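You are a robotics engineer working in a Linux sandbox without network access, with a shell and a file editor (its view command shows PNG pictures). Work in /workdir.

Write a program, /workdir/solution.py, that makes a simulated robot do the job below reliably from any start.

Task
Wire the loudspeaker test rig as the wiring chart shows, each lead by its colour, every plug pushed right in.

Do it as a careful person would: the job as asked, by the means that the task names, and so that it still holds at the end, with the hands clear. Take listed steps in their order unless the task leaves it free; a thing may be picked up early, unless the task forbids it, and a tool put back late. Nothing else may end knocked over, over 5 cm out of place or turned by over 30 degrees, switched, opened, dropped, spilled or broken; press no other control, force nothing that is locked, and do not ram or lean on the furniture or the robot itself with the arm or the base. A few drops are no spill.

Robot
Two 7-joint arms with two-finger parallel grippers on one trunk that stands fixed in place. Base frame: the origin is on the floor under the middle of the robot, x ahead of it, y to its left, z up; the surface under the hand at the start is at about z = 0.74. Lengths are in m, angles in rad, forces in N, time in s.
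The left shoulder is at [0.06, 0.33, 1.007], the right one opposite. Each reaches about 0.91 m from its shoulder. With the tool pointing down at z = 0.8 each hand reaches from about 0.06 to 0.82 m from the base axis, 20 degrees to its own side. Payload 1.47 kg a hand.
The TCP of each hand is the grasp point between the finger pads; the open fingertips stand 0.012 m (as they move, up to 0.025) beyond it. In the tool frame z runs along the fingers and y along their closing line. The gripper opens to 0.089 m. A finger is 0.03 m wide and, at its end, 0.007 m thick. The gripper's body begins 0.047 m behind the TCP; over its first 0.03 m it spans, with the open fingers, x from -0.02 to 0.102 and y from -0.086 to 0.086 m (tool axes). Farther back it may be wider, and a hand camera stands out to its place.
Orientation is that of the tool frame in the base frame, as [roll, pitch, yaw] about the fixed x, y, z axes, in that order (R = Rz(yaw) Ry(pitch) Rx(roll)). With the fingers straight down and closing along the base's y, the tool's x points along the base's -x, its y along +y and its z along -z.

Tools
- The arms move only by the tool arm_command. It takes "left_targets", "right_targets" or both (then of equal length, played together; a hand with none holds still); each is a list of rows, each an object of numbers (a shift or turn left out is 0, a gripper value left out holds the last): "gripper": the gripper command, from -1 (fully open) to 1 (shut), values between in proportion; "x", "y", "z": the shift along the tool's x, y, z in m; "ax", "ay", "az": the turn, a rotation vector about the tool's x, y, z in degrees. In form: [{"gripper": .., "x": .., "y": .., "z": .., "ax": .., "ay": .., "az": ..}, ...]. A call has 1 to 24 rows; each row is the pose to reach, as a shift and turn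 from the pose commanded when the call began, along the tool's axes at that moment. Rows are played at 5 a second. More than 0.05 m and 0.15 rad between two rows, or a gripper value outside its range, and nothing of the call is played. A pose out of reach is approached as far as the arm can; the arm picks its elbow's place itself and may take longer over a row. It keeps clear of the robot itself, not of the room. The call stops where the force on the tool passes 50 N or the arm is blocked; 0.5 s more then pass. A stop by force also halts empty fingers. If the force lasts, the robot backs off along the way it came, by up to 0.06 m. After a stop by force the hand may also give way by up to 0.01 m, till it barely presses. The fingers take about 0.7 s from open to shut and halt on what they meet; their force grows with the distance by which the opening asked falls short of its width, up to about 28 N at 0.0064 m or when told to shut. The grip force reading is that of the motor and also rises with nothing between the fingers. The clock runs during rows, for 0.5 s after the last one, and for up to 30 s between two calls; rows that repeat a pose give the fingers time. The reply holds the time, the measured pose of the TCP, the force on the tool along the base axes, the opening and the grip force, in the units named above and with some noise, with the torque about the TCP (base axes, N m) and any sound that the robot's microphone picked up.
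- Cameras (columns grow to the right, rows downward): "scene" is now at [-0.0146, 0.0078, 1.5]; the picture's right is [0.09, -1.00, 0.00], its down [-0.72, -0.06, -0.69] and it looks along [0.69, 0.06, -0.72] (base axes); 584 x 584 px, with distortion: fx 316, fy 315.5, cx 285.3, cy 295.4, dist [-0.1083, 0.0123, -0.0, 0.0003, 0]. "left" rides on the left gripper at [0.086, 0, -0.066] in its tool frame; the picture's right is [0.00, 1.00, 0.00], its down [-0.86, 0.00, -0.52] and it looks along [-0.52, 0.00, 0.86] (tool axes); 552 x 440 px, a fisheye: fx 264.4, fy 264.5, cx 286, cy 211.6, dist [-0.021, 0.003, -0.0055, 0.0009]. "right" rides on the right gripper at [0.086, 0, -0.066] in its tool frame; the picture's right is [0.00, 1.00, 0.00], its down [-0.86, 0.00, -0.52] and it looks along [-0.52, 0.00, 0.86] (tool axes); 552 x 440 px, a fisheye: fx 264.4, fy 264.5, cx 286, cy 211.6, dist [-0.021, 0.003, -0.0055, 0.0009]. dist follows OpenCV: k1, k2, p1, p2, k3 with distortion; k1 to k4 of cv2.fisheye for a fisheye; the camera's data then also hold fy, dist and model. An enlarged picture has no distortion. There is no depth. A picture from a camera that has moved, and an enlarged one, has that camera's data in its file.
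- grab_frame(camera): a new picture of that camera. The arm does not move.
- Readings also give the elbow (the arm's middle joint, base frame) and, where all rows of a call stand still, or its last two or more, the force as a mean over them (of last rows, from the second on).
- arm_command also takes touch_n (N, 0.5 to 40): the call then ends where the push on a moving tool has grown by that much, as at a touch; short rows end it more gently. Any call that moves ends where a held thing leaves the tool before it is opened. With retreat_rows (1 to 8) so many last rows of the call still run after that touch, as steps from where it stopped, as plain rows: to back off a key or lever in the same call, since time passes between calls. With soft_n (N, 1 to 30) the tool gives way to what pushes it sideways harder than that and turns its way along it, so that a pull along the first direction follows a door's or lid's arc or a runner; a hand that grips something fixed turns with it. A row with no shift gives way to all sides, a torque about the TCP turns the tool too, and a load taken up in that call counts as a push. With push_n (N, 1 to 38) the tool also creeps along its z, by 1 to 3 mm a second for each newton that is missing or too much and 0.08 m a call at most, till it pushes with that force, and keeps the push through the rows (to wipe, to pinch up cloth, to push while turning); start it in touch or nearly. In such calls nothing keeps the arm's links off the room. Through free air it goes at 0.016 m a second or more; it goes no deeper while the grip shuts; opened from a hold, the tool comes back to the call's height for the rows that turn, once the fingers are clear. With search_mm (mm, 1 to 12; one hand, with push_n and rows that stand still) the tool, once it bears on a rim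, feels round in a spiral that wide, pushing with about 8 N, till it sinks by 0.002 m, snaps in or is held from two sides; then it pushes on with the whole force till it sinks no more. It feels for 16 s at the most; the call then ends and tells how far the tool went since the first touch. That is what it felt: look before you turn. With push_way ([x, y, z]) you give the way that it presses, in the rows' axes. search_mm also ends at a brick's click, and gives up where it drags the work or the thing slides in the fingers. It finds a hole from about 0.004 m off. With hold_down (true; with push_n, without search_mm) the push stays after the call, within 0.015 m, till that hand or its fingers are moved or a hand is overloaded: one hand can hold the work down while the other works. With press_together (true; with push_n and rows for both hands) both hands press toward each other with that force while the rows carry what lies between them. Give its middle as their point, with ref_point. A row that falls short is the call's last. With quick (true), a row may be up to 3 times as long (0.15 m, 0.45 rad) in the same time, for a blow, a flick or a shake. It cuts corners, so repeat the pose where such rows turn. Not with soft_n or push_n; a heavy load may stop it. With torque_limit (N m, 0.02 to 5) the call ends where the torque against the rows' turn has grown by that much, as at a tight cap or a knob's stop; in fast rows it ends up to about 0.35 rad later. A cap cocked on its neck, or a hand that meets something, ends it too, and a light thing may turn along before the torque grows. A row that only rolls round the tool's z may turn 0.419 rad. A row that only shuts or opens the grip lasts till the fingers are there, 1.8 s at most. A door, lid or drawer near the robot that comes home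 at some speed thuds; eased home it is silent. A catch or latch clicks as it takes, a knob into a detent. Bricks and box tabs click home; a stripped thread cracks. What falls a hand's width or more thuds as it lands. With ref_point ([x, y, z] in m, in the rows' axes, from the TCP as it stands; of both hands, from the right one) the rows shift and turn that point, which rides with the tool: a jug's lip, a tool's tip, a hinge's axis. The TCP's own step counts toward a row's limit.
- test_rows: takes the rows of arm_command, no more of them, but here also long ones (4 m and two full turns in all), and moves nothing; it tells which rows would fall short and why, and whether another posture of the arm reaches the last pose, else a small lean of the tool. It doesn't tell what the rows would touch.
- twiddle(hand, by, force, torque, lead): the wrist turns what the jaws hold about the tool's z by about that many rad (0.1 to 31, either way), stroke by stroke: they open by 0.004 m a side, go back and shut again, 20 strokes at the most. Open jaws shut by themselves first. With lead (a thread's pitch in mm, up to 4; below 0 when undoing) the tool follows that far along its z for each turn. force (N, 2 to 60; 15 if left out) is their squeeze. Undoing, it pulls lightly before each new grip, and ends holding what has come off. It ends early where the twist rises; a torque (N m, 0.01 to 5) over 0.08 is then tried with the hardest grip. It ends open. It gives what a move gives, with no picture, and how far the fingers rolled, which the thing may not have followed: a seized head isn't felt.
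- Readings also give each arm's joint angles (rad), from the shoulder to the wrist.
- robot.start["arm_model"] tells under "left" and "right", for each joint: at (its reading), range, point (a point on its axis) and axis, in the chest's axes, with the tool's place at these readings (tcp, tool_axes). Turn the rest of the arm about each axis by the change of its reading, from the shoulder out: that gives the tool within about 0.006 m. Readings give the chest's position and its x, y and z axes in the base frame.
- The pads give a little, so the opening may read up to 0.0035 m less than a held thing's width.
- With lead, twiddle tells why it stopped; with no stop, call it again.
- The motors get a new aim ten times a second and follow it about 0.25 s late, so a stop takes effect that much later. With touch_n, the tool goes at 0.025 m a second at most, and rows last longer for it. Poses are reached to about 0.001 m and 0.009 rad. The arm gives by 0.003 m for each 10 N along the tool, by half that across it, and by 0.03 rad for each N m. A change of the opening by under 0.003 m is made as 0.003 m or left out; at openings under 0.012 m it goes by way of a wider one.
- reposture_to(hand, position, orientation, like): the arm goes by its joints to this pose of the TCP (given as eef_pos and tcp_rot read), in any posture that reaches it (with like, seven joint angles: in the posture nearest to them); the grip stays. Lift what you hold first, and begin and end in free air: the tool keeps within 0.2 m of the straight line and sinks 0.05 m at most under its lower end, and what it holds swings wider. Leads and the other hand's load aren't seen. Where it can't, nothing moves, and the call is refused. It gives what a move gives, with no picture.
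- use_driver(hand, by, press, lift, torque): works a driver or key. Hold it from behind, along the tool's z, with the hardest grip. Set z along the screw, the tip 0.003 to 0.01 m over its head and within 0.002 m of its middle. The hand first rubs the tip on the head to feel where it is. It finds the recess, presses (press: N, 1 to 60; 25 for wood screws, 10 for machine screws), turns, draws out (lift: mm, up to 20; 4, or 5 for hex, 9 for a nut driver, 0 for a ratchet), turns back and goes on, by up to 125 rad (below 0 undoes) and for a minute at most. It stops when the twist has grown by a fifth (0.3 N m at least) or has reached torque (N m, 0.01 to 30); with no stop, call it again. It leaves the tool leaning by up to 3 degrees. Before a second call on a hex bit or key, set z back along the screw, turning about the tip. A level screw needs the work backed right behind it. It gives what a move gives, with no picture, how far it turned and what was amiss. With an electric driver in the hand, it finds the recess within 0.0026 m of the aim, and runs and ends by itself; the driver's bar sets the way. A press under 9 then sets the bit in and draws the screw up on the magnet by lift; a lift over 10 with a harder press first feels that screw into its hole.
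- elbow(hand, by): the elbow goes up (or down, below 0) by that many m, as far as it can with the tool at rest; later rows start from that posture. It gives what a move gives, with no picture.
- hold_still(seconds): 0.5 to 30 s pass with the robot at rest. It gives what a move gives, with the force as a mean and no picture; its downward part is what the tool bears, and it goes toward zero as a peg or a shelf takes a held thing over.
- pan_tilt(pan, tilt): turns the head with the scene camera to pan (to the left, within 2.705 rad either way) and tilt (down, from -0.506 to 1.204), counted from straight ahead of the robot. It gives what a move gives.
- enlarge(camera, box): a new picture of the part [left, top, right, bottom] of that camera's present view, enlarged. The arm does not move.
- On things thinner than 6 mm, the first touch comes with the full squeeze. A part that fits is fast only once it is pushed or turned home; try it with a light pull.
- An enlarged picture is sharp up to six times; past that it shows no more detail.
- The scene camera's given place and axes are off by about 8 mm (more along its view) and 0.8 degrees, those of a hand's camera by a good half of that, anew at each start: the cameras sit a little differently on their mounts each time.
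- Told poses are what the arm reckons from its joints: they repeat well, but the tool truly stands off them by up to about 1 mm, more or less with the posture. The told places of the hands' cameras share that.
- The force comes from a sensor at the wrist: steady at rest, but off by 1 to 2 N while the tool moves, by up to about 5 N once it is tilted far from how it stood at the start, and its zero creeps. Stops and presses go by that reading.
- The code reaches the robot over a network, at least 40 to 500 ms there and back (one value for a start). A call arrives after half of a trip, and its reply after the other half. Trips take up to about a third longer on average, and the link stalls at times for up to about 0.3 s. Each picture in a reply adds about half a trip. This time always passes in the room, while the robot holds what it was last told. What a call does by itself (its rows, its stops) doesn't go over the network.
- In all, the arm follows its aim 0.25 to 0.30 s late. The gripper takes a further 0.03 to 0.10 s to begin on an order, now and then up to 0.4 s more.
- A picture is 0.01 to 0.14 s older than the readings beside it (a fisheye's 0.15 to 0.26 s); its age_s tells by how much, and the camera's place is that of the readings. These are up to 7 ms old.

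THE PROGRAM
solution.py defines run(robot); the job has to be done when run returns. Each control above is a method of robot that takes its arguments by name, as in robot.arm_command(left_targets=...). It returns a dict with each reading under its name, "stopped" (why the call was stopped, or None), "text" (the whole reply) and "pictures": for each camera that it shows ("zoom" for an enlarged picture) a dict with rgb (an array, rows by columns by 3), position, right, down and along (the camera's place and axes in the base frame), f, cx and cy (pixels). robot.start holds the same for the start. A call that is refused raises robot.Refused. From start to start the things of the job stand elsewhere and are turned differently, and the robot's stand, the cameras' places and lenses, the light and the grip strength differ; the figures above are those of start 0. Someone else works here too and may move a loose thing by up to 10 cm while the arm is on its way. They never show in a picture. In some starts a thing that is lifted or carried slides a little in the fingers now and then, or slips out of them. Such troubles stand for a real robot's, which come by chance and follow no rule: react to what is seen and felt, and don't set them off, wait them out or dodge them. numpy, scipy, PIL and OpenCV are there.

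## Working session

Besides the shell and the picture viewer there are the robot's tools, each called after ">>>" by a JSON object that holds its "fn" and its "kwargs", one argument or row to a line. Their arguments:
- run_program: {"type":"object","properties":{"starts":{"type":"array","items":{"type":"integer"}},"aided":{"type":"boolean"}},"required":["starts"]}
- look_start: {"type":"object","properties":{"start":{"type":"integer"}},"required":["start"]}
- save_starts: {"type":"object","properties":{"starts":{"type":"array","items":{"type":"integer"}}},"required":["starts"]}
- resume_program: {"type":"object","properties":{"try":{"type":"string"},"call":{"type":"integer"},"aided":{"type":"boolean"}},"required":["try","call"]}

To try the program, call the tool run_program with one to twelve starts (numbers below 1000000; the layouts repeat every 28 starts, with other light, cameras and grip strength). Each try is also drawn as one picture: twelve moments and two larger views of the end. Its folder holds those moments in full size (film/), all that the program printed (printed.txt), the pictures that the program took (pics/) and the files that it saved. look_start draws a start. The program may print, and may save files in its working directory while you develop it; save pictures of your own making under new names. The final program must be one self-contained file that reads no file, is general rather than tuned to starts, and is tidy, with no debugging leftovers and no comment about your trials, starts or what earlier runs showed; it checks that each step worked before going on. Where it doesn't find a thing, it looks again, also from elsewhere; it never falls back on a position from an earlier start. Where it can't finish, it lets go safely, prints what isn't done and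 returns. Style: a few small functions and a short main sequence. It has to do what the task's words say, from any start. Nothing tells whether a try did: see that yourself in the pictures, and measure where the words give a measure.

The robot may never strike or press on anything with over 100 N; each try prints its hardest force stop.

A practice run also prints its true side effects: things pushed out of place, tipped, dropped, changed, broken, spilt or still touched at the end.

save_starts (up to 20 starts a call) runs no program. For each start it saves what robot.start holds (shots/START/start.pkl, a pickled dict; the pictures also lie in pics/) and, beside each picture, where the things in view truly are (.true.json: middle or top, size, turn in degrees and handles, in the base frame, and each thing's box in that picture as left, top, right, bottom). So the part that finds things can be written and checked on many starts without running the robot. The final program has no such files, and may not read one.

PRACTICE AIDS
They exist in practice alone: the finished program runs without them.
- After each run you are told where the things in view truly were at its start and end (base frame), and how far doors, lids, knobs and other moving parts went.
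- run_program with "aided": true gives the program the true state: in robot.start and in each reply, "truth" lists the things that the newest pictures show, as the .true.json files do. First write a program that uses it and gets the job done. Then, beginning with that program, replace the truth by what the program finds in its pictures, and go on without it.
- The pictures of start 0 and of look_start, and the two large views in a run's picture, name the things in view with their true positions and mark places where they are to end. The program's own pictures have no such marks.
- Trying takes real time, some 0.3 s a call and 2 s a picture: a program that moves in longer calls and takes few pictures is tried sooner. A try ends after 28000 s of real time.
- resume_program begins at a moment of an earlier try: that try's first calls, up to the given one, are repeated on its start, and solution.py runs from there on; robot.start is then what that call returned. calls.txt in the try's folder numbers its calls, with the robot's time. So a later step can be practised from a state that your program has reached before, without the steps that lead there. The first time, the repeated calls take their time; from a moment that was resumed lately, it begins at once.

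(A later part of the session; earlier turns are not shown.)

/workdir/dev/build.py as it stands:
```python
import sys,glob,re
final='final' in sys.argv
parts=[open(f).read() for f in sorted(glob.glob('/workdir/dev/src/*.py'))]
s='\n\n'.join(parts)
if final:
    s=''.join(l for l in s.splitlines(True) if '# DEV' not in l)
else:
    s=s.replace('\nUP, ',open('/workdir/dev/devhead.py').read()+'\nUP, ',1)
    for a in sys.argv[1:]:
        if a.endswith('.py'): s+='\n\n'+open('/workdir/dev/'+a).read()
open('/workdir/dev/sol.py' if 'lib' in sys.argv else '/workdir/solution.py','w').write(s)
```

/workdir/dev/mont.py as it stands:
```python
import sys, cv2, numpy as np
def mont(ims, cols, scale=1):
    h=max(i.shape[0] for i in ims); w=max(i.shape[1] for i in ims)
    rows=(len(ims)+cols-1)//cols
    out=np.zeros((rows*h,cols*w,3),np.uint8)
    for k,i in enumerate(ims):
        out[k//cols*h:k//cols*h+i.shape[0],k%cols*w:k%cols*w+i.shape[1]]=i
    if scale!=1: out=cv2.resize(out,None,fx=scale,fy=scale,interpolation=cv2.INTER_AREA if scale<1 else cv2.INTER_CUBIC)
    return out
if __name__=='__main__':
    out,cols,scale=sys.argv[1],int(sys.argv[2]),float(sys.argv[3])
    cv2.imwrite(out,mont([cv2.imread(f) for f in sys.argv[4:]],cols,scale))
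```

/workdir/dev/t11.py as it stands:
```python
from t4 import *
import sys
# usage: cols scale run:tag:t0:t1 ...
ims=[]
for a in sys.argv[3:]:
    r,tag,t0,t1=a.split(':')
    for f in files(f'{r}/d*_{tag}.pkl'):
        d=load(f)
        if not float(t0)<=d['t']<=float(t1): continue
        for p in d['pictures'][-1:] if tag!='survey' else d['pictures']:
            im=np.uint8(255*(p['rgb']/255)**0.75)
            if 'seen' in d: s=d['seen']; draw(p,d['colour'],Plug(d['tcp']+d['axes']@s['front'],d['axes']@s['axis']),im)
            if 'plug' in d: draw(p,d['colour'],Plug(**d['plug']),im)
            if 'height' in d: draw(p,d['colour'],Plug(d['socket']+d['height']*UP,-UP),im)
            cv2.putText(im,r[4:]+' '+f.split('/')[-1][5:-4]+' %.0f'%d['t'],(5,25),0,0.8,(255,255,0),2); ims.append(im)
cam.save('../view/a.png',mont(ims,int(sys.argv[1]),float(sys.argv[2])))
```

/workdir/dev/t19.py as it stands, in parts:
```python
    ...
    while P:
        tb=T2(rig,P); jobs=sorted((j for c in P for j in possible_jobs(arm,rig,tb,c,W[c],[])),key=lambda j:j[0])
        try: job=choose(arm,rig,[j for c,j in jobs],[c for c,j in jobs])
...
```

```bash
cd /workdir/dev; sed -i 's/possible_jobs(arm,rig,tb,c,W\[c\],\[\])/possible_jobs(arm,rig,tb,c,[k for k in W[c] if k not in rig.filled],[])/' t19.py; export OMP_NUM_THREADS=1; (python3 t19.py 'range(0,28,2)' > o1.txt 2>&1 &  python3 t19.py 'range(1,28,2)' > o2.txt 2>&1 ; wait); cat o1.txt o2.txt | sort -n | sed 's/>[-0-9]*,[-0-9]*//g; s/r-\?0\.[0-9]*//g'
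```

```text
0 g1 g5R w0 w2R r8R r11 y3 y9R b7(0.9) b10R NONE [('purple', [-40.0, 318.0]), ('purple', [372.0, 270.0])] 59s
1 g5 g1 w0 w2 r8 r11 y3 y9 b10 b7 p4 p6 35s
2 w0 w2 g1 g5 r8 r11 y3 y9 b7 b10 p6 p4 38s
3 g1 g5 w0 w2 r8 r11 y3 y9 b7 b10 p4 p6 38s
4 g1 g5 w0 w2 r8 r11 y3 y9 b7 b10 p4 p6 39s
5 g1 g5 w0 w2 r8 r11 y3 y9 b7 b10 p4 p6 38s
6 g1 g5 w0 w2 r8 r11 y3 y9 b7 b10 p4 p6 40s
7 w0 w2 g1 g5 r8 r11 y3 y9 b7 b10 p4 p6 40s
8 g1 g5 w2 r11 r8 y3 y9 b7 b10 p4 p6 NONE [('white', [72.0, 147.0])] 37s
9 w0 w2 g1 g5 r8 r11 y3 y9 b7 b10 p4 p6 40s
10 g1 g5 w0 w2 r8 r11 y3 y9 b7 b10 p4 p6 43s
11 w0 w2 g1 g5 r8 r11 y3 y9 b7 b10 p4 p6 41s
12 w0 w2 g1 g5 r8 r11(0.8) y3 y9 b7 b10 p4 p6 40s
13 g1 g5 w0 w2 r8 r11 y3 y9 b7 b10 p4 p6 42s
14 g5 g1 w0 w2 r8 r11 y3 y9 b7 b10 p4 p6 38s
15 w0 w2 g1 g5 r8 r11 y3 y9 b7 b10 p4 p6 39s
16 g5 g1 w0 w2 r8 r11 y3 y9 b7 b10 p4 p6 38s
17 g5 g1 w0 w2 r8 r11 y3 y9 b7 b10 p4 p6 38s
18 g1 g5R w0 w2R r8 r11 y3 y9 b7 b10 p4 p6 56s
19 g1 g5 w0 w2 r8 r11 y3 y9 b7 b10(0.8) p4 p6 38s
20 w0 w2 g5 r8 r11 y3 y9 b7 b10 p6(0.8) p4 NONE [('green', [249.0, 146.0])] 26s
21 g5 g1 w0 w2 r8 r11 y3 y9 b7 b10 p4 p6 34s
22 w0 w2 g5 r11 r8 y3 y9 b7 b10 p4 p6 NONE [('green', [235.0, 142.0])] 34s
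23 g1 g5 w2 w0 r8 r11(0.9) y3 y9 b7 b10 p4 p6 31s
24 w0 w2 g1 g5 r8 r11 y3 y9 b7 b10 p4 p6 39s
25 g1 g5 w0 w2 r8 r11 y3 y9 b7 b10 p4 p6 36s
26 w0 w2 g1 g5 r8 r11 y3 y9 b7 b10 p4 p6 40s
27 g1 g5 w0 w2 r11 r8 y3 y9 b7 b10 p4 p6 40s
```

```bash
cd /workdir/dev; python3 mkres.py 023_start95:437 022_start77:448 022_start84:200 022_start84:531 020_start56:421 n=1
```

```text
(no output)
```

>>> {"fn": "resume_program", "kwargs": {
  "try": "023_start95",
  "call": 437,
  "aided": true
}}

```text
start 95: the program ran to its end; ended at 700 s after 65 calls; force stops 0; side effects: none; picture: runs/046_start95/film.png
truly, at the start (base frame, m): green lead middle [0.613, 0.219, 0.743]; green plug middle [0.42, 0.226, 0.746], turned -94.0 degrees; green plug middle [0.806, 0.215, 0.746], turned 90.0 degrees; white lead middle [0.534, 0.244, 0.743]; white plug middle [0.341, 0.229, 0.746], turned -88.0 degrees; white plug middle [0.726, 0.262, 0.746], turned 97.0 degrees; red lead middle [0.597, 0.295, 0.743]; red plug middle [0.396, 0.295, 0.747], turned -93.0 degrees; red plug middle [0.798, 0.296, 0.747], turned 92.0 degrees; yellow lead middle [0.573, 0.325, 0.743]; yellow plug middle [0.38, 0.325, 0.746], turned 102.0 degrees; yellow plug middle [0.766, 0.325, 0.746], turned 96.0 degrees; blue lead middle [0.628, 0.355, 0.743]; blue plug middle [0.427, 0.355, 0.747], turned -93.0 degrees; blue plug middle [0.829, 0.357, 0.747], turned 93.0 degrees; purple lead middle [0.573, 0.385, 0.743]
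truly, at the end (base frame, m): green lead middle [0.485, 0.086, 0.879]; green plug middle [0.38, 0.117, 0.798], turned -108.0 degrees; green plug middle [0.578, 0.117, 0.798], turned 135.0 degrees; white lead middle [0.398, 0.067, 0.87]; white plug middle [0.346, 0.117, 0.798], turned -126.0 degrees; white plug middle [0.445, 0.117, 0.798], turned 78.0 degrees; red lead middle [0.758, 0.11, 0.826]; red plug middle [0.68, 0.117, 0.79], turned -77.0 degrees; red plug middle [0.813, 0.117, 0.79], turned 75.0 degrees; yellow lead middle [0.614, 0.108, 0.845]; yellow plug middle [0.479, 0.117, 0.798], turned -102.0 degrees; yellow plug middle [0.745, 0.117, 0.798], turned 70.0 degrees; blue lead middle [0.723, 0.088, 0.89]; blue plug middle [0.646, 0.117, 0.79], turned -92.0 degrees; blue plug middle [0.779, 0.117, 0.79], turned 117.0 degrees; purple lead middle [0.573, 0.385, 0.743]
```

>>> {"fn": "resume_program", "kwargs": {
  "try": "022_start77",
  "call": 448,
  "aided": true
}}

```text
start 77: the program ran to its end; ended at 787 s after 78 calls; force stops 0; side effects: none; picture: runs/047_start77/film.png
truly, at the start (base frame, m): green lead middle [0.486, 0.072, 0.743]; green plug middle [0.294, 0.084, 0.746], turned -96.0 degrees; green plug middle [0.679, 0.063, 0.746], turned 89.0 degrees; white lead middle [0.52, 0.111, 0.743]; white plug middle [0.327, 0.113, 0.746], turned -93.0 degrees; white plug middle [0.713, 0.11, 0.746], turned 92.0 degrees; red lead middle [0.556, 0.143, 0.743]; red plug middle [0.355, 0.144, 0.747], turned -93.0 degrees; red plug middle [0.757, 0.143, 0.747], turned 92.0 degrees; yellow lead middle [0.523, 0.175, 0.743]; yellow plug middle [0.33, 0.175, 0.746], turned 102.0 degrees; yellow plug middle [0.716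, 0.175, 0.746], turned 96.0 degrees; blue lead middle [0.578, 0.207, 0.743]; blue plug middle [0.377, 0.209, 0.747], turned -94.0 degrees; blue plug middle [0.779, 0.207, 0.747], turned 92.0 degrees; purple lead middle [0.524, 0.251, 0.743]
truly, at the end (base frame, m): green lead middle [0.421, -0.06, 0.882]; green plug middle [0.33, -0.033, 0.798], turned 175.0 degrees; green plug middle [0.528, -0.033, 0.798], turned 92.0 degrees; white lead middle [0.357, -0.069, 0.885]; white plug middle [0.296, -0.033, 0.798], turned -122.0 degrees; white plug middle [0.395, -0.033, 0.798], turned 146.0 degrees; red lead middle [0.711, -0.049, 0.827]; red plug middle [0.63, -0.033, 0.79], turned -76.0 degrees; red plug middle [0.763, -0.033, 0.79], turned 49.0 degrees; yellow lead middle [0.566, -0.049, 0.865]; yellow plug middle [0.429, -0.033, 0.798], turned -102.0 degrees; yellow plug middle [0.695, -0.033, 0.798], turned 129.0 degrees; blue lead middle [0.704, -0.042, 0.861]; blue plug middle [0.596, -0.033, 0.79], turned -91.0 degrees; blue plug middle [0.729, -0.033, 0.79], turned 113.0 degrees; purple lead middle [0.524, 0.251, 0.743]
```

```bash
cd /workdir/dev; for r in 046_start95 047_start77; do echo $r; grep -h "  aim\|NOTE\|truth\|>>" ../runs/$r/log.txt | cut -c1-170; done; python3 t11.py 7 0.45 046_start95:aim:0:2000 047_start77:aim:0:2000
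```

```text
046_start95
[None #3 c3] >> blue [404. 215.] socket 10  roll0.03 tow [ 0.  0. 50.] trail 
[639.3 #15 c5]   aim 0.79 [-18.   -0.4  24.6] lean 11.8 moved [ 0.9 -0.4 -0.6] ring 0.31 None 0.0139
[639.3 #15 c5] NOTE sweep
[650.6 #23 c6]   aim 0.78 [-17.9  -0.5  24.6] lean 11.9 moved [ 0.1 -0.1 -0. ] ring 0.9 [-0.1 -0.2] 0.0139
[687.4 #58 c6]   truth [0.0]
047_start77
[None #3 c3] >> blue [428. 213.] socket 10  roll0.06 tow [ 0.  0. 50.] trail 
[699.0 #15 c5]   aim 0.8 [-17.9  -1.1  25.9] lean 12.2 moved [ 0.6 -1.1 -0.5] ring 0.42 None 0.014
[699.0 #15 c5] NOTE sweep
[711.3 #23 c6]   aim 0.78 [-16.7  -1.1  26.2] lean 13.7 moved [ 1.1 -0.   0.3] ring 0.51 None 0.014
[711.3 #23 c6] NOTE sweep
[719.6 #29 c7]   aim 0.73 [-16.3  -1.   29.3] lean 22.5 moved [0.5 0.1 3. ] ring 0.48 None 0.014
[719.6 #29 c7] NOTE sweep
[728.0 #35 c7]   aim 0.77 [-16.2  -1.   28.9] lean 21.8 moved [ 0.1  0.1 -0.3] ring 0.49 None 0.014
[768.8 #69 c8]   truth [0.0]
```

View /workdir/view/a.png

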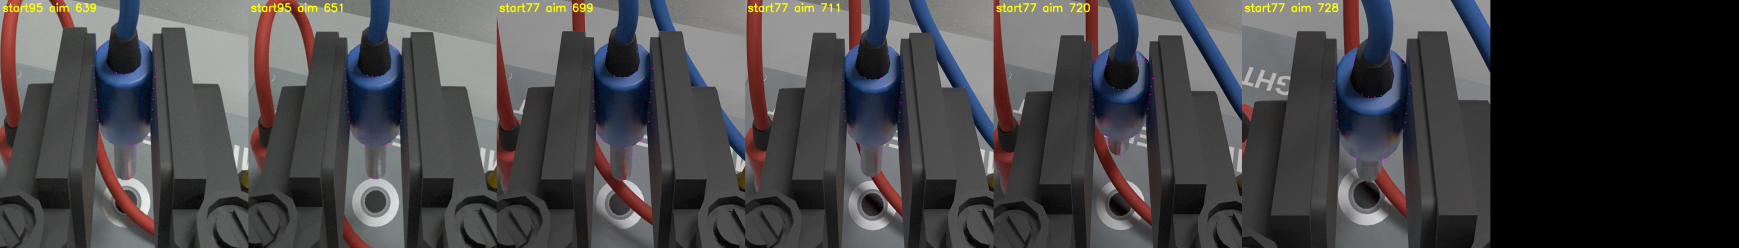

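```bash
cd /workdir/dev; python3 build.py; cp -r src old/v25
```

```text
(no output)
```

>>> {"fn": "run_program", "kwargs": {
  "starts": [112,114,119,120,121,123,124,127,130,132,133,134],
  "aided": true
}}

```text
start 112: the program ran to its end; ended at 983 s after 645 calls; force stops 0; side effects: none; picture: runs/048_start112/film.png
truly, at the start (base frame, m): green lead middle [0.629, -0.167, 0.743]; green plug middle [0.494, -0.029, 0.746], turned -138.0 degrees; green plug middle [0.765, -0.304, 0.746], turned 47.0 degrees; white lead middle [0.643, -0.131, 0.743]; white plug middle [0.509, 0.008, 0.746], turned -139.0 degrees; white plug middle [0.778, -0.27, 0.746], turned 46.0 degrees; red lead middle [0.666, -0.108, 0.743]; red plug middle [0.524, 0.035, 0.747], turned -138.0 degrees; red plug middle [0.808, -0.25, 0.747], turned 47.0 degrees; yellow lead middle [0.67, -0.07, 0.743]; yellow plug middle [0.534, 0.067, 0.746], turned 57.0 degrees; yellow plug middle [0.807, -0.206, 0.746], turned 50.0 degrees; blue lead middle [0.758, -0.092, 0.743]; blue plug middle [0.609, 0.043, 0.747], turned -135.0 degrees; blue plug middle [0.908, -0.226, 0.747], turned 50.0 degrees; purple lead middle [0.687, 0.034, 0.743]
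truly, at the end (base frame, m): green lead middle [0.456, -0.173, 0.864]; green plug middle [0.387, -0.08, 0.798], turned -77.0 degrees; green plug middle [0.526, -0.22, 0.798], turned -90.0 degrees; white lead middle [0.442, -0.045, 0.819]; white plug middle [0.363, -0.056, 0.798], turned -72.0 degrees; white plug middle [0.433, -0.126, 0.798], turned -88.0 degrees; red lead middle [0.627, -0.386, 0.852]; red plug middle [0.599, -0.292, 0.79], turned 43.0 degrees; red plug middle [0.693, -0.386, 0.79], turned -51.0 degrees; yellow lead middle [0.548, -0.255, 0.868]; yellow plug middle [0.457, -0.15, 0.798], turned -104.0 degrees; yellow plug middle [0.645, -0.338, 0.798], turned 136.0 degrees; blue lead middle [0.655, -0.343, 0.838]; blue plug middle [0.575, -0.268, 0.79], turned -103.0 degrees; blue plug middle [0.669, -0.362, 0.79], turned -142.0 degrees; purple lead middle [0.531, -0.232, 0.894]
All plugs are in.

start 114: the program ran to its end; ended at 939 s after 616 calls; force stops 0; side effects: none; picture: runs/048_start114/film.png
truly, at the start (base frame, m): green lead middle [0.569, 0.122, 0.743]; green plug middle [0.376, 0.116, 0.746], turned -91.0 degrees; green plug middle [0.761, 0.131, 0.746], turned 94.0 degrees; white lead middle [0.501, 0.141, 0.743]; white plug middle [0.308, 0.134, 0.746], turned -91.0 degrees; white plug middle [0.693, 0.149, 0.746], turned 94.0 degrees; red lead middle [0.558, 0.189, 0.743]; red plug middle [0.357, 0.191, 0.747], turned -94.0 degrees; red plug middle [0.759, 0.187, 0.747], turned 92.0 degrees; yellow lead middle [0.523, 0.225, 0.743]; yellow plug middle [0.33, 0.225, 0.746], turned 102.0 degrees; yellow plug middle [0.716, 0.225, 0.746], turned 95.0 degrees; blue lead middle [0.561, 0.26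, 0.743]; blue plug middle [0.36, 0.259, 0.747], turned -93.0 degrees; blue plug middle [0.762, 0.261, 0.747], turned 93.0 degrees; purple lead middle [0.517, 0.299, 0.743]
truly, at the end (base frame, m): green lead middle [0.421, -0.029, 0.855]; green plug middle [0.33, 0.017, 0.798], turned -120.0 degrees; green plug middle [0.528, 0.017, 0.798], turned 29.0 degrees; white lead middle [0.355, -0.018, 0.887]; white plug middle [0.296, 0.017, 0.798], turned -99.0 degrees; white plug middle [0.395, 0.017, 0.798], turned 114.0 degrees; red lead middle [0.703, -0.012, 0.892]; red plug middle [0.63, 0.017, 0.79], turned -70.0 degrees; red plug middle [0.763, 0.017, 0.79], turned 94.0 degrees; yellow lead middle [0.564, 0.0, 0.86]; yellow plug middle [0.429, 0.017, 0.798], turned -102.0 degrees; yellow plug middle [0.695, 0.017, 0.798], turned 110.0 degrees; blue lead middle [0.672, -0.008, 0.892]; blue plug middle [0.596, 0.017, 0.79], turned -91.0 degrees; blue plug middle [0.729, 0.017, 0.79], turned 117.0 degrees; purple lead middle [0.491, -0.016, 0.886]
All plugs are in.

start 119: the program ran to its end; ended at 1320 s after 776 calls; force stops 0; side effects: none; picture: runs/048_start119/film.png
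truly, at the start (base frame, m): green lead middle [0.596, 0.077, 0.743]; green plug middle [0.403, 0.068, 0.746], turned -97.0 degrees; green plug middle [0.788, 0.097, 0.746], turned 95.0 degrees; white lead middle [0.492, 0.086, 0.743]; white plug middle [0.301, 0.064, 0.746], turned -85.0 degrees; white plug middle [0.684, 0.107, 0.746], turned 97.0 degrees; red lead middle [0.547, 0.145, 0.743]; red plug middle [0.346, 0.145, 0.747], turned -93.0 degrees; red plug middle [0.748, 0.145, 0.747], turned 92.0 degrees; yellow lead middle [0.523, 0.175, 0.743]; yellow plug middle [0.33, 0.175, 0.746], turned 102.0 degrees; yellow plug middle [0.716, 0.175, 0.746], turned 95.0 degrees; blue lead middle [0.547, 0.205, 0.743]; blue plug middle [0.346, 0.205, 0.747], turned -94.0 degrees; blue plug middle [0.748, 0.205, 0.747], turned 93.0 degrees; purple lead middle [0.523, 0.235, 0.743]
truly, at the end (base frame, m): green lead middle [0.435, -0.07, 0.87]; green plug middle [0.33, -0.033, 0.798], turned -128.0 degrees; green plug middle [0.528, -0.033, 0.798], turned 158.0 degrees; white lead middle [0.359, -0.079, 0.862]; white plug middle [0.296, -0.033, 0.798], turned -124.0 degrees; white plug middle [0.395, -0.033, 0.798], turned 108.0 degrees; red lead middle [0.693, -0.065, 0.89]; red plug middle [0.63, -0.033, 0.79], turned -78.0 degrees; red plug middle [0.763, -0.033, 0.79], turned 42.0 degrees; yellow lead middle [0.563, -0.048, 0.868]; yellow plug middle [0.429, -0.033, 0.798], turned -104.0 degrees; yellow plug middle [0.695, -0.033, 0.798], turned 113.0 degrees; blue lead middle [0.703, -0.032, 0.829]; blue plug middle [0.596, -0.033, 0.79], turned -91.0 degrees; blue plug middle [0.729, -0.033, 0.793], turned 140.0 degrees; purple lead middle [0.561,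 -0.039, 0.864]
Not done: no plug is right in at socket 11.

start 120: the program ran to its end; ended at 27 s after 15 calls; force stops 0; side effects: none; picture: runs/048_start120/film.png
truly, at the start (base frame, m): green lead middle [0.473, 0.072, 0.743]; green plug middle [0.28, 0.062, 0.746], turned -90.0 degrees; green plug middle [0.665, 0.083, 0.746], turned 95.0 degrees; white lead middle [0.523, 0.114, 0.743]; white plug middle [0.33, 0.114, 0.746], turned 90.0 degrees; white plug middle [0.716, 0.115, 0.746], turned -91.0 degrees; red lead middle [0.538, 0.148, 0.743]; red plug middle [0.337, 0.15, 0.747], turned -92.0 degrees; red plug middle [0.739, 0.146, 0.747], turned 91.0 degrees; yellow lead middle [0.461, 0.186, 0.744]; yellow plug middle [0.268, 0.192, 0.746], turned 89.0 degrees; yellow plug middle [0.653, 0.173, 0.746], turned -94.0 degrees; blue lead middle [0.553, 0.185, 0.743]; blue plug middle [0.367, 0.12, 0.751], turned -114.0 degrees; blue plug middle [0.751, 0.19, 0.747], turned 89.0 degrees; purple lead middle [0.455, 0.224, 0.743]
truly, at the end (base frame, m): green lead middle [0.473, 0.072, 0.743]; green plug middle [0.28, 0.062, 0.746], turned -90.0 degrees; green plug middle [0.665, 0.083, 0.746], turned 95.0 degrees; white lead middle [0.523, 0.114, 0.743]; white plug middle [0.33, 0.114, 0.746], turned 90.0 degrees; white plug middle [0.716, 0.115, 0.746], turned -91.0 degrees; red lead middle [0.538, 0.148, 0.743]; red plug middle [0.337, 0.15, 0.747], turned -92.0 degrees; red plug middle [0.739, 0.146, 0.747], turned 91.0 degrees; yellow lead middle [0.461, 0.186, 0.744]; yellow plug middle [0.268, 0.192, 0.746], turned 89.0 degrees; yellow plug middle [0.653, 0.173, 0.746], turned -94.0 degrees; blue lead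 middle [0.553, 0.185, 0.743]; blue plug middle [0.367, 0.12, 0.751], turned -114.0 degrees; blue plug middle [0.751, 0.19, 0.747], turned 89.0 degrees; purple lead middle [0.455, 0.224, 0.743]
Stopped: the sockets were not found.
Not done: no plug is right in at socket 1, 2, 3, 4, 5, 6, 7, 8, 9, 10, 11, 12.

start 121: the program ran to its end; ended at 826 s after 598 calls; force stops 0; side effects: none; picture: runs/048_start121/film.png
truly, at the start (base frame, m): green lead middle [0.636, 0.23, 0.744]; green plug middle [0.451, 0.275, 0.746], turned -106.0 degrees; green plug middle [0.828, 0.219, 0.746], turned 89.0 degrees; white lead middle [0.534, 0.234, 0.743]; white plug middle [0.342, 0.223, 0.746], turned -98.0 degrees; white plug middle [0.727, 0.249, 0.746], turned 95.0 degrees; red lead middle [0.631, 0.279, 0.743]; red plug middle [0.431, 0.293, 0.747], turned -96.0 degrees; red plug middle [0.832, 0.266, 0.747], turned 88.0 degrees; yellow lead middle [0.573, 0.325, 0.743]; yellow plug middle [0.38, 0.325, 0.746], turned 102.0 degrees; yellow plug middle [0.766, 0.325, 0.746], turned 95.0 degrees; blue lead middle [0.597, 0.355, 0.743]; blue plug middle [0.396, 0.355, 0.747], turned -94.0 degrees; blue plug middle [0.798, 0.355, 0.747], turned 93.0 degrees; purple lead middle [0.573, 0.385, 0.743]
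truly, at the end (base frame, m): green lead middle [0.473, 0.088, 0.882]; green plug middle [0.38, 0.117, 0.798], turned -133.0 degrees; green plug middle [0.578, 0.117, 0.798], turned 85.0 degrees; white lead middle [0.405, 0.085, 0.889]; white plug middle [0.346, 0.117, 0.798], turned -106.0 degrees; white plug middle [0.445, 0.117, 0.798], turned 131.0 degrees; red lead middle [0.736, 0.075, 0.878]; red plug middle [0.68, 0.117, 0.79], turned -76.0 degrees; red plug middle [0.813, 0.117, 0.79], turned -12.0 degrees; yellow lead middle [0.612, 0.099, 0.865]; yellow plug middle [0.479, 0.117, 0.798], turned -105.0 degrees; yellow plug middle [0.745, 0.117, 0.798], turned 111.0 degrees; blue lead middle [0.723, 0.092, 0.893]; blue plug middle [0.646, 0.117, 0.79], turned -91.0 degrees; blue plug middle [0.779, 0.117, 0.79], turned 114.0 degrees; purple lead middle [0.588, 0.087, 0.884]
All plugs are in.

start 123: the program ran to its end; ended at 794 s after 568 calls; force stops 0; side effects: none; picture: runs/048_start123/film.png
truly, at the start (base frame, m): green lead middle [0.613, 0.219, 0.743]; green plug middle [0.42, 0.226, 0.746], turned -94.0 degrees; green plug middle [0.806, 0.214, 0.746], turned 90.0 degrees; white lead middle [0.534, 0.244, 0.743]; white plug middle [0.341, 0.228, 0.746], turned -88.0 degrees; white plug middle [0.726, 0.261, 0.746], turned 97.0 degrees; red lead middle [0.597, 0.295, 0.743]; red plug middle [0.396, 0.295, 0.747], turned -93.0 degrees; red plug middle [0.798, 0.295, 0.747], turned 92.0 degrees; yellow lead middle [0.573, 0.325, 0.743]; yellow plug middle [0.38, 0.325, 0.746], turned 102.0 degrees; yellow plug middle [0.766, 0.325, 0.746], turned 95.0 degrees; blue lead middle [0.628, 0.355, 0.743]; blue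 plug middle [0.427, 0.354, 0.747], turned -93.0 degrees; blue plug middle [0.829, 0.357, 0.747], turned 93.0 degrees; purple lead middle [0.573, 0.385, 0.743]
truly, at the end (base frame, m): green lead middle [0.473, 0.085, 0.878]; green plug middle [0.38, 0.117, 0.798], turned -138.0 degrees; green plug middle [0.578, 0.117, 0.798], turned 80.0 degrees; white lead middle [0.409, 0.086, 0.889]; white plug middle [0.346, 0.117, 0.798], turned -111.0 degrees; white plug middle [0.445, 0.117, 0.798], turned 157.0 degrees; red lead middle [0.74, 0.078, 0.883]; red plug middle [0.68, 0.117, 0.79], turned -78.0 degrees; red plug middle [0.813, 0.117, 0.79], turned 40.0 degrees; yellow lead middle [0.612, 0.099, 0.863]; yellow plug middle [0.479, 0.117, 0.798], turned -108.0 degrees; yellow plug middle [0.745, 0.117, 0.798], turned 111.0 degrees; blue lead middle [0.724, 0.091, 0.892]; blue plug middle [0.646, 0.117, 0.79], turned -89.0 degrees; blue plug middle [0.779, 0.117, 0.79], turned 115.0 degrees; purple lead middle [0.574, 0.087, 0.891]
All plugs are in.

start 124: the program ran to its end; ended at 834 s after 599 calls; force stops 0; side effects: none; picture: runs/048_start124/film.png
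truly, at the start (base frame, m): green lead middle [0.607, 0.081, 0.743]; green plug middle [0.414, 0.081, 0.746], turned -92.0 degrees; green plug middle [0.8, 0.084, 0.746], turned 92.0 degrees; white lead middle [0.524, 0.096, 0.743]; white plug middle [0.331, 0.088, 0.746], turned -90.0 degrees; white plug middle [0.717, 0.106, 0.746], turned 95.0 degrees; red lead middle [0.6, 0.14, 0.743]; red plug middle [0.399, 0.132, 0.747], turned -91.0 degrees; red plug middle [0.801, 0.149, 0.747], turned 95.0 degrees; yellow lead middle [0.523, 0.175, 0.743]; yellow plug middle [0.33, 0.175, 0.746], turned 102.0 degrees; yellow plug middle [0.716, 0.175, 0.746], turned 95.0 degrees; blue lead middle [0.481, 0.215, 0.743]; blue plug middle [0.28, 0.223, 0.747], turned -95.0 degrees; blue plug middle [0.682, 0.208, 0.747], turned 90.0 degrees; purple lead middle [0.637, 0.251, 0.743]
truly, at the end (base frame, m): green lead middle [0.425, -0.039, 0.826]; green plug middle [0.33, -0.033, 0.798], turned -120.0 degrees; green plug middle [0.528, -0.033, 0.798], turned 83.0 degrees; white lead middle [0.344, -0.085, 0.867]; white plug middle [0.296, -0.033, 0.798], turned -129.0 degrees; white plug middle [0.395, -0.033, 0.798], turned 61.0 degrees; red lead middle [0.697, -0.072, 0.883]; red plug middle [0.63, -0.033, 0.79], turned -76.0 degrees; red plug middle [0.763, -0.033, 0.79], turned 60.0 degrees; yellow lead middle [0.565, -0.051, 0.859]; yellow plug middle [0.429, -0.033, 0.798], turned -103.0 degrees; yellow plug middle [0.695, -0.033, 0.798], turned 121.0 degrees; blue lead middle [0.678, -0.061, 0.89]; blue plug middle [0.596, -0.033, 0.79], turned -84.0 degrees; blue plug middle [0.729, -0.033, 0.79], turned 110.0 degrees; purple lead middle [0.526, -0.067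, 0.888]
All plugs are in.

start 127: the program ran to its end; ended at 1002 s after 613 calls; force stops 0; side effects: none; picture: runs/048_start127/film.png
truly, at the start (base frame, m): green lead middle [0.595, 0.253, 0.743]; green plug middle [0.402, 0.243, 0.746], turned -85.0 degrees; white lead middle [0.506, 0.232, 0.743]; white plug middle [0.315, 0.217, 0.746], turned 97.0 degrees; white plug middle [0.691, 0.277, 0.746], turned -58.0 degrees; red lead middle [0.56, 0.286, 0.743]; red plug middle [0.359, 0.279, 0.747], turned -93.0 degrees; red plug middle [0.761, 0.293, 0.747], turned 95.0 degrees; yellow lead middle [0.523, 0.325, 0.743]; yellow plug middle [0.33, 0.325, 0.746], turned 102.0 degrees; yellow plug middle [0.716, 0.325, 0.746], turned 95.0 degrees; blue lead middle [0.547, 0.355, 0.743]; blue plug middle [0.346, 0.355, 0.747], turned -94.0 degrees; blue plug middle [0.748, 0.355, 0.747], turned 93.0 degrees; purple lead middle [0.523, 0.385, 0.743]; purple plug middle [0.33, 0.385, 0.746], turned 102.0 degrees
truly, at the end (base frame, m): green lead middle [0.435, 0.079, 0.875]; green plug middle [0.33, 0.117, 0.798], turned -103.0 degrees; green plug middle [0.528, 0.117, 0.798], turned 135.0 degrees; white lead middle [0.345, 0.066, 0.87]; white plug middle [0.296, 0.117, 0.798], turned -111.0 degrees; white plug middle [0.395, 0.117, 0.798], turned 50.0 degrees; red lead middle [0.696, 0.077, 0.881]; red plug middle [0.63, 0.117, 0.79], turned -91.0 degrees; red plug middle [0.763, 0.117, 0.79], turned 72.0 degrees; yellow lead middle [0.565, 0.1, 0.864]; yellow plug middle [0.429, 0.117, 0.798], turned -104.0 degrees; yellow plug middle [0.695, 0.117, 0.798], turned 141.0 degrees; blue lead middle [0.692, 0.095, 0.881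]; blue plug middle [0.596, 0.117, 0.79], turned -89.0 degrees; blue plug middle [0.729, 0.117, 0.79], turned 113.0 degrees; purple lead middle [0.553, 0.114, 0.846]
All plugs are in.

start 130: the program ran to its end; ended at 869 s after 541 calls; force stops 0; side effects: none; picture: runs/048_start130/film.png
truly, at the start (base frame, m): green lead middle [0.502, -0.246, 0.743]; green plug middle [0.368, -0.107, 0.746], turned -138.0 degrees; green plug middle [0.637, -0.384, 0.746], turned 46.0 degrees; white lead middle [0.521, -0.218, 0.743]; white plug middle [0.385, -0.081, 0.746], turned -138.0 degrees; white plug middle [0.658, -0.354, 0.746], turned 47.0 degrees; red lead middle [0.56, -0.214, 0.743]; red plug middle [0.418, -0.071, 0.747], turned -138.0 degrees; red plug middle [0.702, -0.356, 0.747], turned 47.0 degrees; yellow lead middle [0.548, -0.159, 0.743]; yellow plug middle [0.411, -0.023, 0.746], turned 58.0 degrees; yellow plug middle [0.685, -0.295, 0.746], turned 52.0 degrees; blue lead middle [0.602, -0.172, 0.743]; blue plug middle [0.46, -0.029, 0.747], turned -139.0 degrees; blue plug middle [0.745, -0.313, 0.747], turned 48.0 degrees; purple lead middle [0.606, -0.133, 0.743]
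truly, at the end (base frame, m): green lead middle [0.344, -0.292, 0.849]; green plug middle [0.281, -0.186, 0.798], turned -122.0 degrees; green plug middle [0.421, -0.326, 0.798], turned -39.0 degrees; white lead middle [0.303, -0.2, 0.9]; white plug middle [0.257, -0.162, 0.798], turned -121.0 degrees; white plug middle [0.327, -0.232, 0.798], turned -26.0 degrees; red lead middle [0.514, -0.479, 0.878]; red plug middle [0.493, -0.398, 0.79], turned -120.0 degrees; red plug middle [0.587, -0.492, 0.79], turned 46.0 degrees; yellow lead middle [0.438, -0.363, 0.868]; yellow plug middle [0.351, -0.256, 0.798], turned -119.0 degrees; yellow plug middle [0.539, -0.444, 0.798], turned 107.0 degrees; blue lead middle [0.51, -0.444, 0.894]; blue plug middle [0.469, -0.374, 0.79], turned -121.0 degrees; blue plug middle [0.563, -0.468, 0.79], turned 62.0 degrees; purple lead middle [0.411, -0.341, 0.895]
All plugs are in.

start 132: the program ran to its end; ended at 816 s after 598 calls; force stops 0; side effects: none; picture: runs/048_start132/film.png
truly, at the start (base frame, m): green lead middle [0.605, 0.222, 0.743]; green plug middle [0.416, 0.187, 0.748], turned -78.0 degrees; green plug middle [0.796, 0.252, 0.746], turned 98.0 degrees; white lead middle [0.513, 0.248, 0.743]; white plug middle [0.321, 0.242, 0.746], turned -91.0 degrees; white plug middle [0.707, 0.254, 0.746], turned 94.0 degrees; red lead middle [0.547, 0.292, 0.743]; red plug middle [0.346, 0.293, 0.747], turned -93.0 degrees; red plug middle [0.748, 0.291, 0.747], turned 92.0 degrees; yellow lead middle [0.523, 0.325, 0.743]; yellow plug middle [0.33, 0.325, 0.746], turned 102.0 degrees; yellow plug middle [0.716, 0.325, 0.746], turned 95.0 degrees; blue lead middle [0.547, 0.355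, 0.743]; blue plug middle [0.346, 0.355, 0.747], turned -94.0 degrees; blue plug middle [0.748, 0.355, 0.747], turned 93.0 degrees; purple lead middle [0.536, 0.39, 0.743]
truly, at the end (base frame, m): green lead middle [0.451, 0.124, 0.821]; green plug middle [0.33, 0.117, 0.798], turned -149.0 degrees; green plug middle [0.528, 0.117, 0.798], turned 115.0 degrees; white lead middle [0.35, 0.069, 0.875]; white plug middle [0.296, 0.117, 0.798], turned -121.0 degrees; white plug middle [0.395, 0.117, 0.798], turned 94.0 degrees; red lead middle [0.699, 0.072, 0.877]; red plug middle [0.63, 0.117, 0.79], turned -92.0 degrees; red plug middle [0.763, 0.117, 0.79], turned 52.0 degrees; yellow lead middle [0.562, 0.092, 0.855]; yellow plug middle [0.429, 0.117, 0.798], turned -104.0 degrees; yellow plug middle [0.695, 0.117, 0.798], turned 108.0 degrees; blue lead middle [0.674, 0.083, 0.886]; blue plug middle [0.596, 0.117, 0.79], turned -94.0 degrees; blue plug middle [0.729, 0.117, 0.79], turned 117.0 degrees; purple lead middle [0.551, 0.111, 0.831]
All plugs are in.

start 133: the program ran to its end; ended at 976 s after 609 calls; force stops 0; side effects: none; picture: runs/048_start133/film.png
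truly, at the start (base frame, m): green lead middle [0.487, 0.072, 0.743]; green plug middle [0.294, 0.083, 0.746], turned -96.0 degrees; green plug middle [0.679, 0.063, 0.746], turned 89.0 degrees; white lead middle [0.52, 0.111, 0.743]; white plug middle [0.327, 0.113, 0.746], turned -93.0 degrees; white plug middle [0.713, 0.11, 0.746], turned 92.0 degrees; red lead middle [0.556, 0.143, 0.743]; red plug middle [0.355, 0.144, 0.747], turned -93.0 degrees; red plug middle [0.757, 0.143, 0.747], turned 92.0 degrees; yellow lead middle [0.523, 0.175, 0.743]; yellow plug middle [0.33, 0.175, 0.746], turned 102.0 degrees; blue lead middle [0.578, 0.207, 0.743]; blue plug middle [0.377, 0.209, 0.747], turned -94.0 degrees; blue plug middle [0.779, 0.206, 0.747], turned 92.0 degrees; purple lead middle [0.524, 0.251, 0.743]; purple plug middle [0.331, 0.249, 0.746], turned 103.0 degrees
truly, at the end (base frame, m): green lead middle [0.421, -0.066, 0.878]; green plug middle [0.33, -0.033, 0.798], turned 172.0 degrees; green plug middle [0.528, -0.033, 0.798], turned 92.0 degrees; white lead middle [0.353, -0.074, 0.881]; white plug middle [0.296, -0.033, 0.798], turned -121.0 degrees; white plug middle [0.395, -0.033, 0.798], turned 123.0 degrees; red lead middle [0.69, -0.075, 0.879]; red plug middle [0.63, -0.033, 0.79], turned -92.0 degrees; red plug middle [0.763, -0.033, 0.79], turned 24.0 degrees; yellow lead middle [0.563, -0.051, 0.863]; yellow plug middle [0.429, -0.033, 0.798], turned -105.0 degrees; yellow plug middle [0.695, -0.033, 0.798], turned 115.0 degrees; blue lead middle [0.674, -0.059, 0.891]; blue plug middle [0.596, -0.033, 0.79], turned -92.0 degrees; blue plug middle [0.729, -0.033, 0.79], turned 118.0 degrees; purple lead middle [0.527, -0.058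, 0.894]
All plugs are in.

start 134: the program ran to its end; ended at 816 s after 611 calls; force stops 0; side effects: none; picture: runs/048_start134/film.png
truly, at the start (base frame, m): green lead middle [0.562, 0.065, 0.743]; green plug middle [0.373, 0.036, 0.748], turned -74.0 degrees; green plug middle [0.755, 0.064, 0.746], turned 87.0 degrees; white lead middle [0.46, 0.092, 0.743]; white plug middle [0.268, 0.085, 0.746], turned -87.0 degrees; white plug middle [0.653, 0.099, 0.746], turned 94.0 degrees; red lead middle [0.58, 0.151, 0.743]; red plug middle [0.378, 0.148, 0.747], turned -92.0 degrees; red plug middle [0.78, 0.154, 0.747], turned 93.0 degrees; yellow lead middle [0.489, 0.174, 0.743]; yellow plug middle [0.296, 0.174, 0.746], turned 103.0 degrees; yellow plug middle [0.682, 0.174, 0.746], turned 97.0 degrees; blue lead middle [0.547, 0.205, 0.743]; blue plug middle [0.346, 0.205, 0.747], turned -94.0 degrees; blue plug middle [0.748, 0.205, 0.747], turned 93.0 degrees; purple lead middle [0.52, 0.235, 0.743]
truly, at the end (base frame, m): green lead middle [0.451, -0.024, 0.825]; green plug middle [0.33, -0.033, 0.798], turned -149.0 degrees; green plug middle [0.528, -0.033, 0.798], turned 110.0 degrees; white lead middle [0.355, -0.083, 0.87]; white plug middle [0.296, -0.033, 0.798], turned -124.0 degrees; white plug middle [0.395, -0.033, 0.798], turned 84.0 degrees; red lead middle [0.704, -0.066, 0.889]; red plug middle [0.63, -0.033, 0.79], turned -78.0 degrees; red plug middle [0.763, -0.033, 0.79], turned 95.0 degrees; yellow lead middle [0.561, -0.054, 0.857]; yellow plug middle [0.429, -0.033, 0.798], turned -103.0 degrees; yellow plug middle [0.695, -0.033, 0.798], turned 95.0 degrees; blue lead middle [0.674, -0.058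, 0.892]; blue plug middle [0.596, -0.033, 0.79], turned -77.0 degrees; blue plug middle [0.729, -0.033, 0.79], turned 112.0 degrees; purple lead middle [0.525, -0.066, 0.889]
All plugs are in.
```

```bash
cd /workdir/dev; cat ../runs/048_start120/log.txt | cut -c1-220; ls ../runs/048_start120/pics; cat odd.sh; sh odd.sh '048_start119' 3000 | cut -c1-200 | head -70
```

```text
[None #0 c4]   plan 0.02 0 of 7  {}
[5.1 #1 c4]    move right 3 off [ 0.  -0.1 -0.5] q [ 0.44 -0.06  0.1   1.79  0.    1.42 -2.6 ] elbow [ 0.09 -0.31  1.3 ] unforeseen 0.0 near 0.0
[8.6 #2 c4]    move right 14 off [-1.  -0.4  0.9] q [-0.02 -0.35 -0.45  1.89 -0.15  1.57 -2.45] elbow [ 0.   -0.35  1.3 ] unforeseen 0.02 near 0.0
[8.6 #2 c4]   plan 133.06 0 of 4  {0: 132.4, 2: 0.5, 24: 0.2}
[9.7 #3 c4]    move left 2 off [0.2 0.4 0.4] q [ 0.34 -0.48 -0.08  2.18 -0.04  1.44 -2.87] elbow [-0.02  0.36  1.29] unforeseen 0.0 near 131.9
[9.7 #3 c4]   plan 20.22 0 of 1  {0: 20.2}
[13.3 #4 c4]    move left 15 off [ 0.2 -0.5 -1.3] q [ 0.31  0.25  0.09  1.6  -0.02  1.3  -1.03] elbow [0.18 0.29 1.28] unforeseen 0.01 near 0.0
[13.3 #7 c5] row 0.32391169992163954 [ 0.024  0.     0.022 -0.036]
[13.3 #7 c5] TROUBLE the sockets were not found
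[13.3 #7 c5] END []
[13.3 #7 c5]   plan 0.5 0 of 1 swing {0: 0.3}
[15.7 #8 c5]    swing left off [ 0.1414  0.6968 -0.1   ] q [-0.14  0.29  0.62  1.59 -0.17  1.31 -0.93] dq [ 0.02 -0.01 -0.03  0.    0.01 -0.   -0.01] elbow [0.19 0.32 1.28]
[15.7 #8 c5]   plan 0.29 0 of 1  {0: 0.3}
[17.9 #9 c5]    move left 8 off [-0.2 -0.8  0. ] q [-0.21 -0.39  0.29  2.73  1.26  1.06 -2.18] elbow [-0.   0.3  1.3] unforeseen 0.05 near 0.6
[20.3 #11 c5]    move left 8 off [ 0.1 -0.9  0.1] q [-0.13  0.29  0.62  1.59 -0.18  1.32 -0.93] elbow [0.19 0.32 1.27] unforeseen 0.06 near 0.1
[20.3 #11 c5]   plan 0.33 0 of 1 swing {}
[22.5 #12 c5]    swing left off [0.1414 0.0968 0.1   ] q [ 0.89  0.28 -0.59  1.59  0.16  1.31 -1.16] dq [-0.05 -0.01  0.06  0.   -0.02 -0.    0.01] elbow [0.16 0.25 1.28]
[22.5 #12 c5]   plan 0.04 0 of 1  {}
[24.8 #13 c5]    move left 8 off [ 0.4  0.9 -0.2] q [ 0.43  0.32 -0.5   1.98  1.2   1.19 -2.15] elbow [0.19 0.3  1.27] unforeseen 0.03 near 0.0
[27.1 #15 c5]    move left 8 off [-0.7 -1.1  0.1] q [ 0.88  0.27 -0.58  1.61  0.16  1.3  -1.14] elbow [0.16 0.25 1.28] unforeseen 0.03 near 0.0
000_left.json
000_left.png
000_right.json
000_right.png
000_scene.json
000_scene.png
007_zoom.json
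007_zoom.png
008_zoom.json
008_zoom.png
009_zoom.json
009_zoom.png
012_zoom.json
012_zoom.png
017_zoom.json
017_zoom.png
python3 /workdir/dev/sum.py "$1" | awk '/^==/ || /TROUBLE|NOTE|near|stopped|DOWN[3-9]|T-?[1-9]\.0( |$)|\|.*\||SH.*SH|L0\.[34]|a0\.5/' | cut -c1-${2:-330}
== 048_start119
#29 green [93 101] s1 tow [-40 140 200]>[262 153] L0.63 h177 d0 H-30 DOWN1.5 | a0.78 l13.6 r0.49 #42 NOTE sweep | a0.81 l8.3 r0.45 #50 NOTE sweep | a0.77 l9.7 r0.39 #56 NOTE sweep | a0.79 l10.7 r0.34 
#135 white [-7 94] s0 tow [-78 64 80]>[243 128] L0.7 h-174 d2 H-30 | a0.75 l12.8 r0.48 #148 NOTE sweep #152(near 30.5 dq 0.01) | a0.76 l10.5 r0.4 #156 NOTE sweep #158(near 1.2 dq 0.0) | a0.76 l10.6 r0
#195 white [254 140] s2 tow [0 0 100] L0.69 h17 d1 H-15 | a0.73 l13.0 r0.34 #208 NOTE sweep | a0.72 l13.1 r0.33 #216 NOTE sweep | a0.72 l14.5 r0.35 #222 NOTE sweep | a0.76 l3.9 r0.39 e-1.1/8.8F SHT-0.
#363 yellow [21 207] s3>[349 170] L0.74 h-180 d-1 H-15 | a0.77 l13.5 r0.39 #375 NOTE sweep | a0.78 l13.0 r0.36 #383 NOTE sweep | a0.77 l13.2 r0.38 #389 NOTE sweep | a0.78 l12.5 r0.36 e-1.1/12.3T SHF-0
#425 yellow [347 173] s9 tow [0 0 100] L0.69 h32 d0 H15 | a0.77 l12.2 r0.49 #438 NOTE sweep | a0.76 l12.3 r0.32 #446 NOTE sweep | a0.79 l12.1 r0.26 #452 NOTE sweep | a0.77 l13.0 r0.32 e0.9/7.2F SHT-1.
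#542 blue [476 229] s10 roll009 tow [0 0 50] L0.65 h75 d-1 H15 DOWN1.3 | a0.77 l12.0 r0.57 e1.3/18.7F SHF0.7/32.9 S2.4/0.57 T3.0 SHF0.5/36.2 S2.2/0.71 T3.0 #616 {'stopped': 'stopped in row 2 (left han
#642 purple [21 267] s4>[343 211] L0.66 h-180 d0 H-15 | a0.75 l13.0 r0.39 #654 NOTE sweep | a0.78 l13.7 r0.35 #662 NOTE sweep | a0.78 l13.4 r0.36 #668 NOTE sweep | a0.64 l13.7 r0.33 e1.3/13.0T SHF-1.0
#706 purple [338 215] s6 tow [0 0 100] L0.66 h75 d-1 H0 | a0.79 l12.6 r0.5 #719 NOTE sweep | a0.8 l12.8 r0.48 #727 NOTE sweep | a0.8 l12.7 r0.43 #733 NOTE sweep | a0.8 l12.7 r0.55 e2.2/9.0F SHT-1.5/36
```

View /workdir/runs/048_start120/film.png

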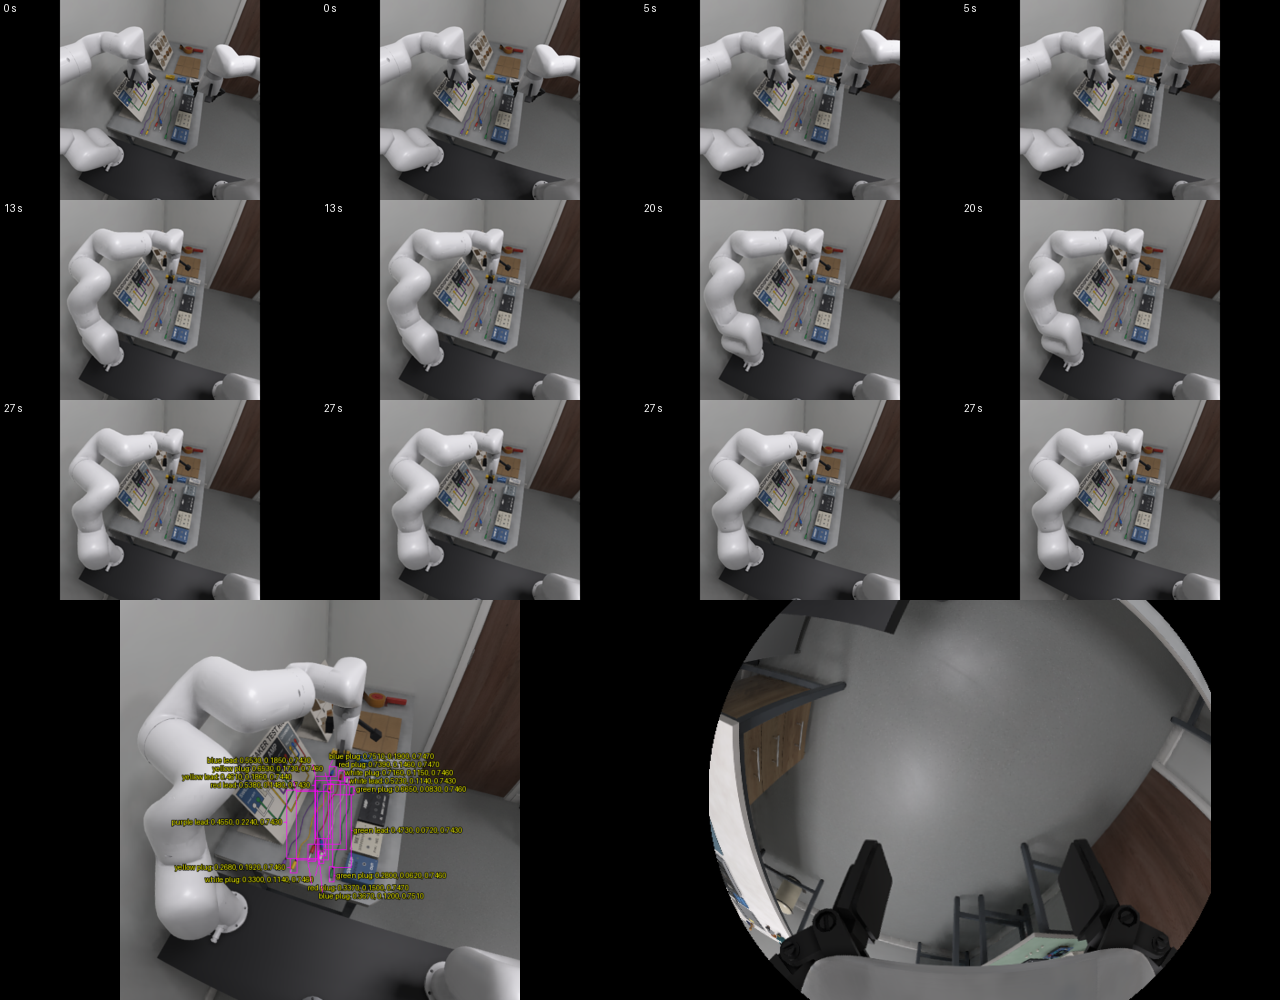

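```bash
cd /workdir/dev; python3 mont.py ../view/b.png 3 0.9 ../runs/048_start120/pics/000_{scene,left,right}.png; python3 t11.py 7 0.45 048_start119:aim:40:75 048_start119:aim:200:260 048_start119:aim:850:1000 048_start119:seat:900:1100; python3 sum.py 048_start119 | cut -c1-400 | sed -n '10,16p'
```

```text
#425 yellow [347 173] s9 tow [0 0 100] L0.69 h32 d0 H15 | a0.77 l12.2 r0.49 #438 NOTE sweep | a0.76 l12.3 r0.32 #446 NOTE sweep | a0.79 l12.1 r0.26 #452 NOTE sweep | a0.77 l13.0 r0.32 e0.9/7.2F SHT-1.5/35.1 S0.2/0.56 T0.0
#494 blue [43 239] s7 tow [40 0 0]>[440 225] L0.7 h-180 d0 H0 | a0.86 l12.1 r0.59 e4.2/18.0F SHT-0.9/33.6 S0.0/0.64 T0.0
#542 blue [476 229] s10 roll009 tow [0 0 50] L0.65 h75 d-1 H15 DOWN1.3 | a0.77 l12.0 r0.57 e1.3/18.7F SHF0.7/32.9 S2.4/0.57 T3.0 SHF0.5/36.2 S2.2/0.71 T3.0 #616 {'stopped': 'stopped in row 2 (left hand): the arm was blocked; the commanded pose is now the me SHF1.0/35.6 S2.2/0.71 T3.0 #632 {'stopped': 'stopped in row 2 (left hand): the arm was blocked; the commanded pose is now the me SHF0.9/36. S2
#642 purple [21 267] s4>[343 211] L0.66 h-180 d0 H-15 | a0.75 l13.0 r0.39 #654 NOTE sweep | a0.78 l13.7 r0.35 #662 NOTE sweep | a0.78 l13.4 r0.36 #668 NOTE sweep | a0.64 l13.7 r0.33 e1.3/13.0T SHF-1.0/33.5 S0.0/0.5 T
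#706 purple [338 215] s6 tow [0 0 100] L0.66 h75 d-1 H0 | a0.79 l12.6 r0.5 #719 NOTE sweep | a0.8 l12.8 r0.48 #727 NOTE sweep | a0.8 l12.7 r0.43 #733 NOTE sweep | a0.8 l12.7 r0.55 e2.2/9.0F SHT-1.5/36.6 S-0.6/0.71 T #768 END [0, 1, 2, 3, 4, 5, 6, 7, 8, 9, 11]
```

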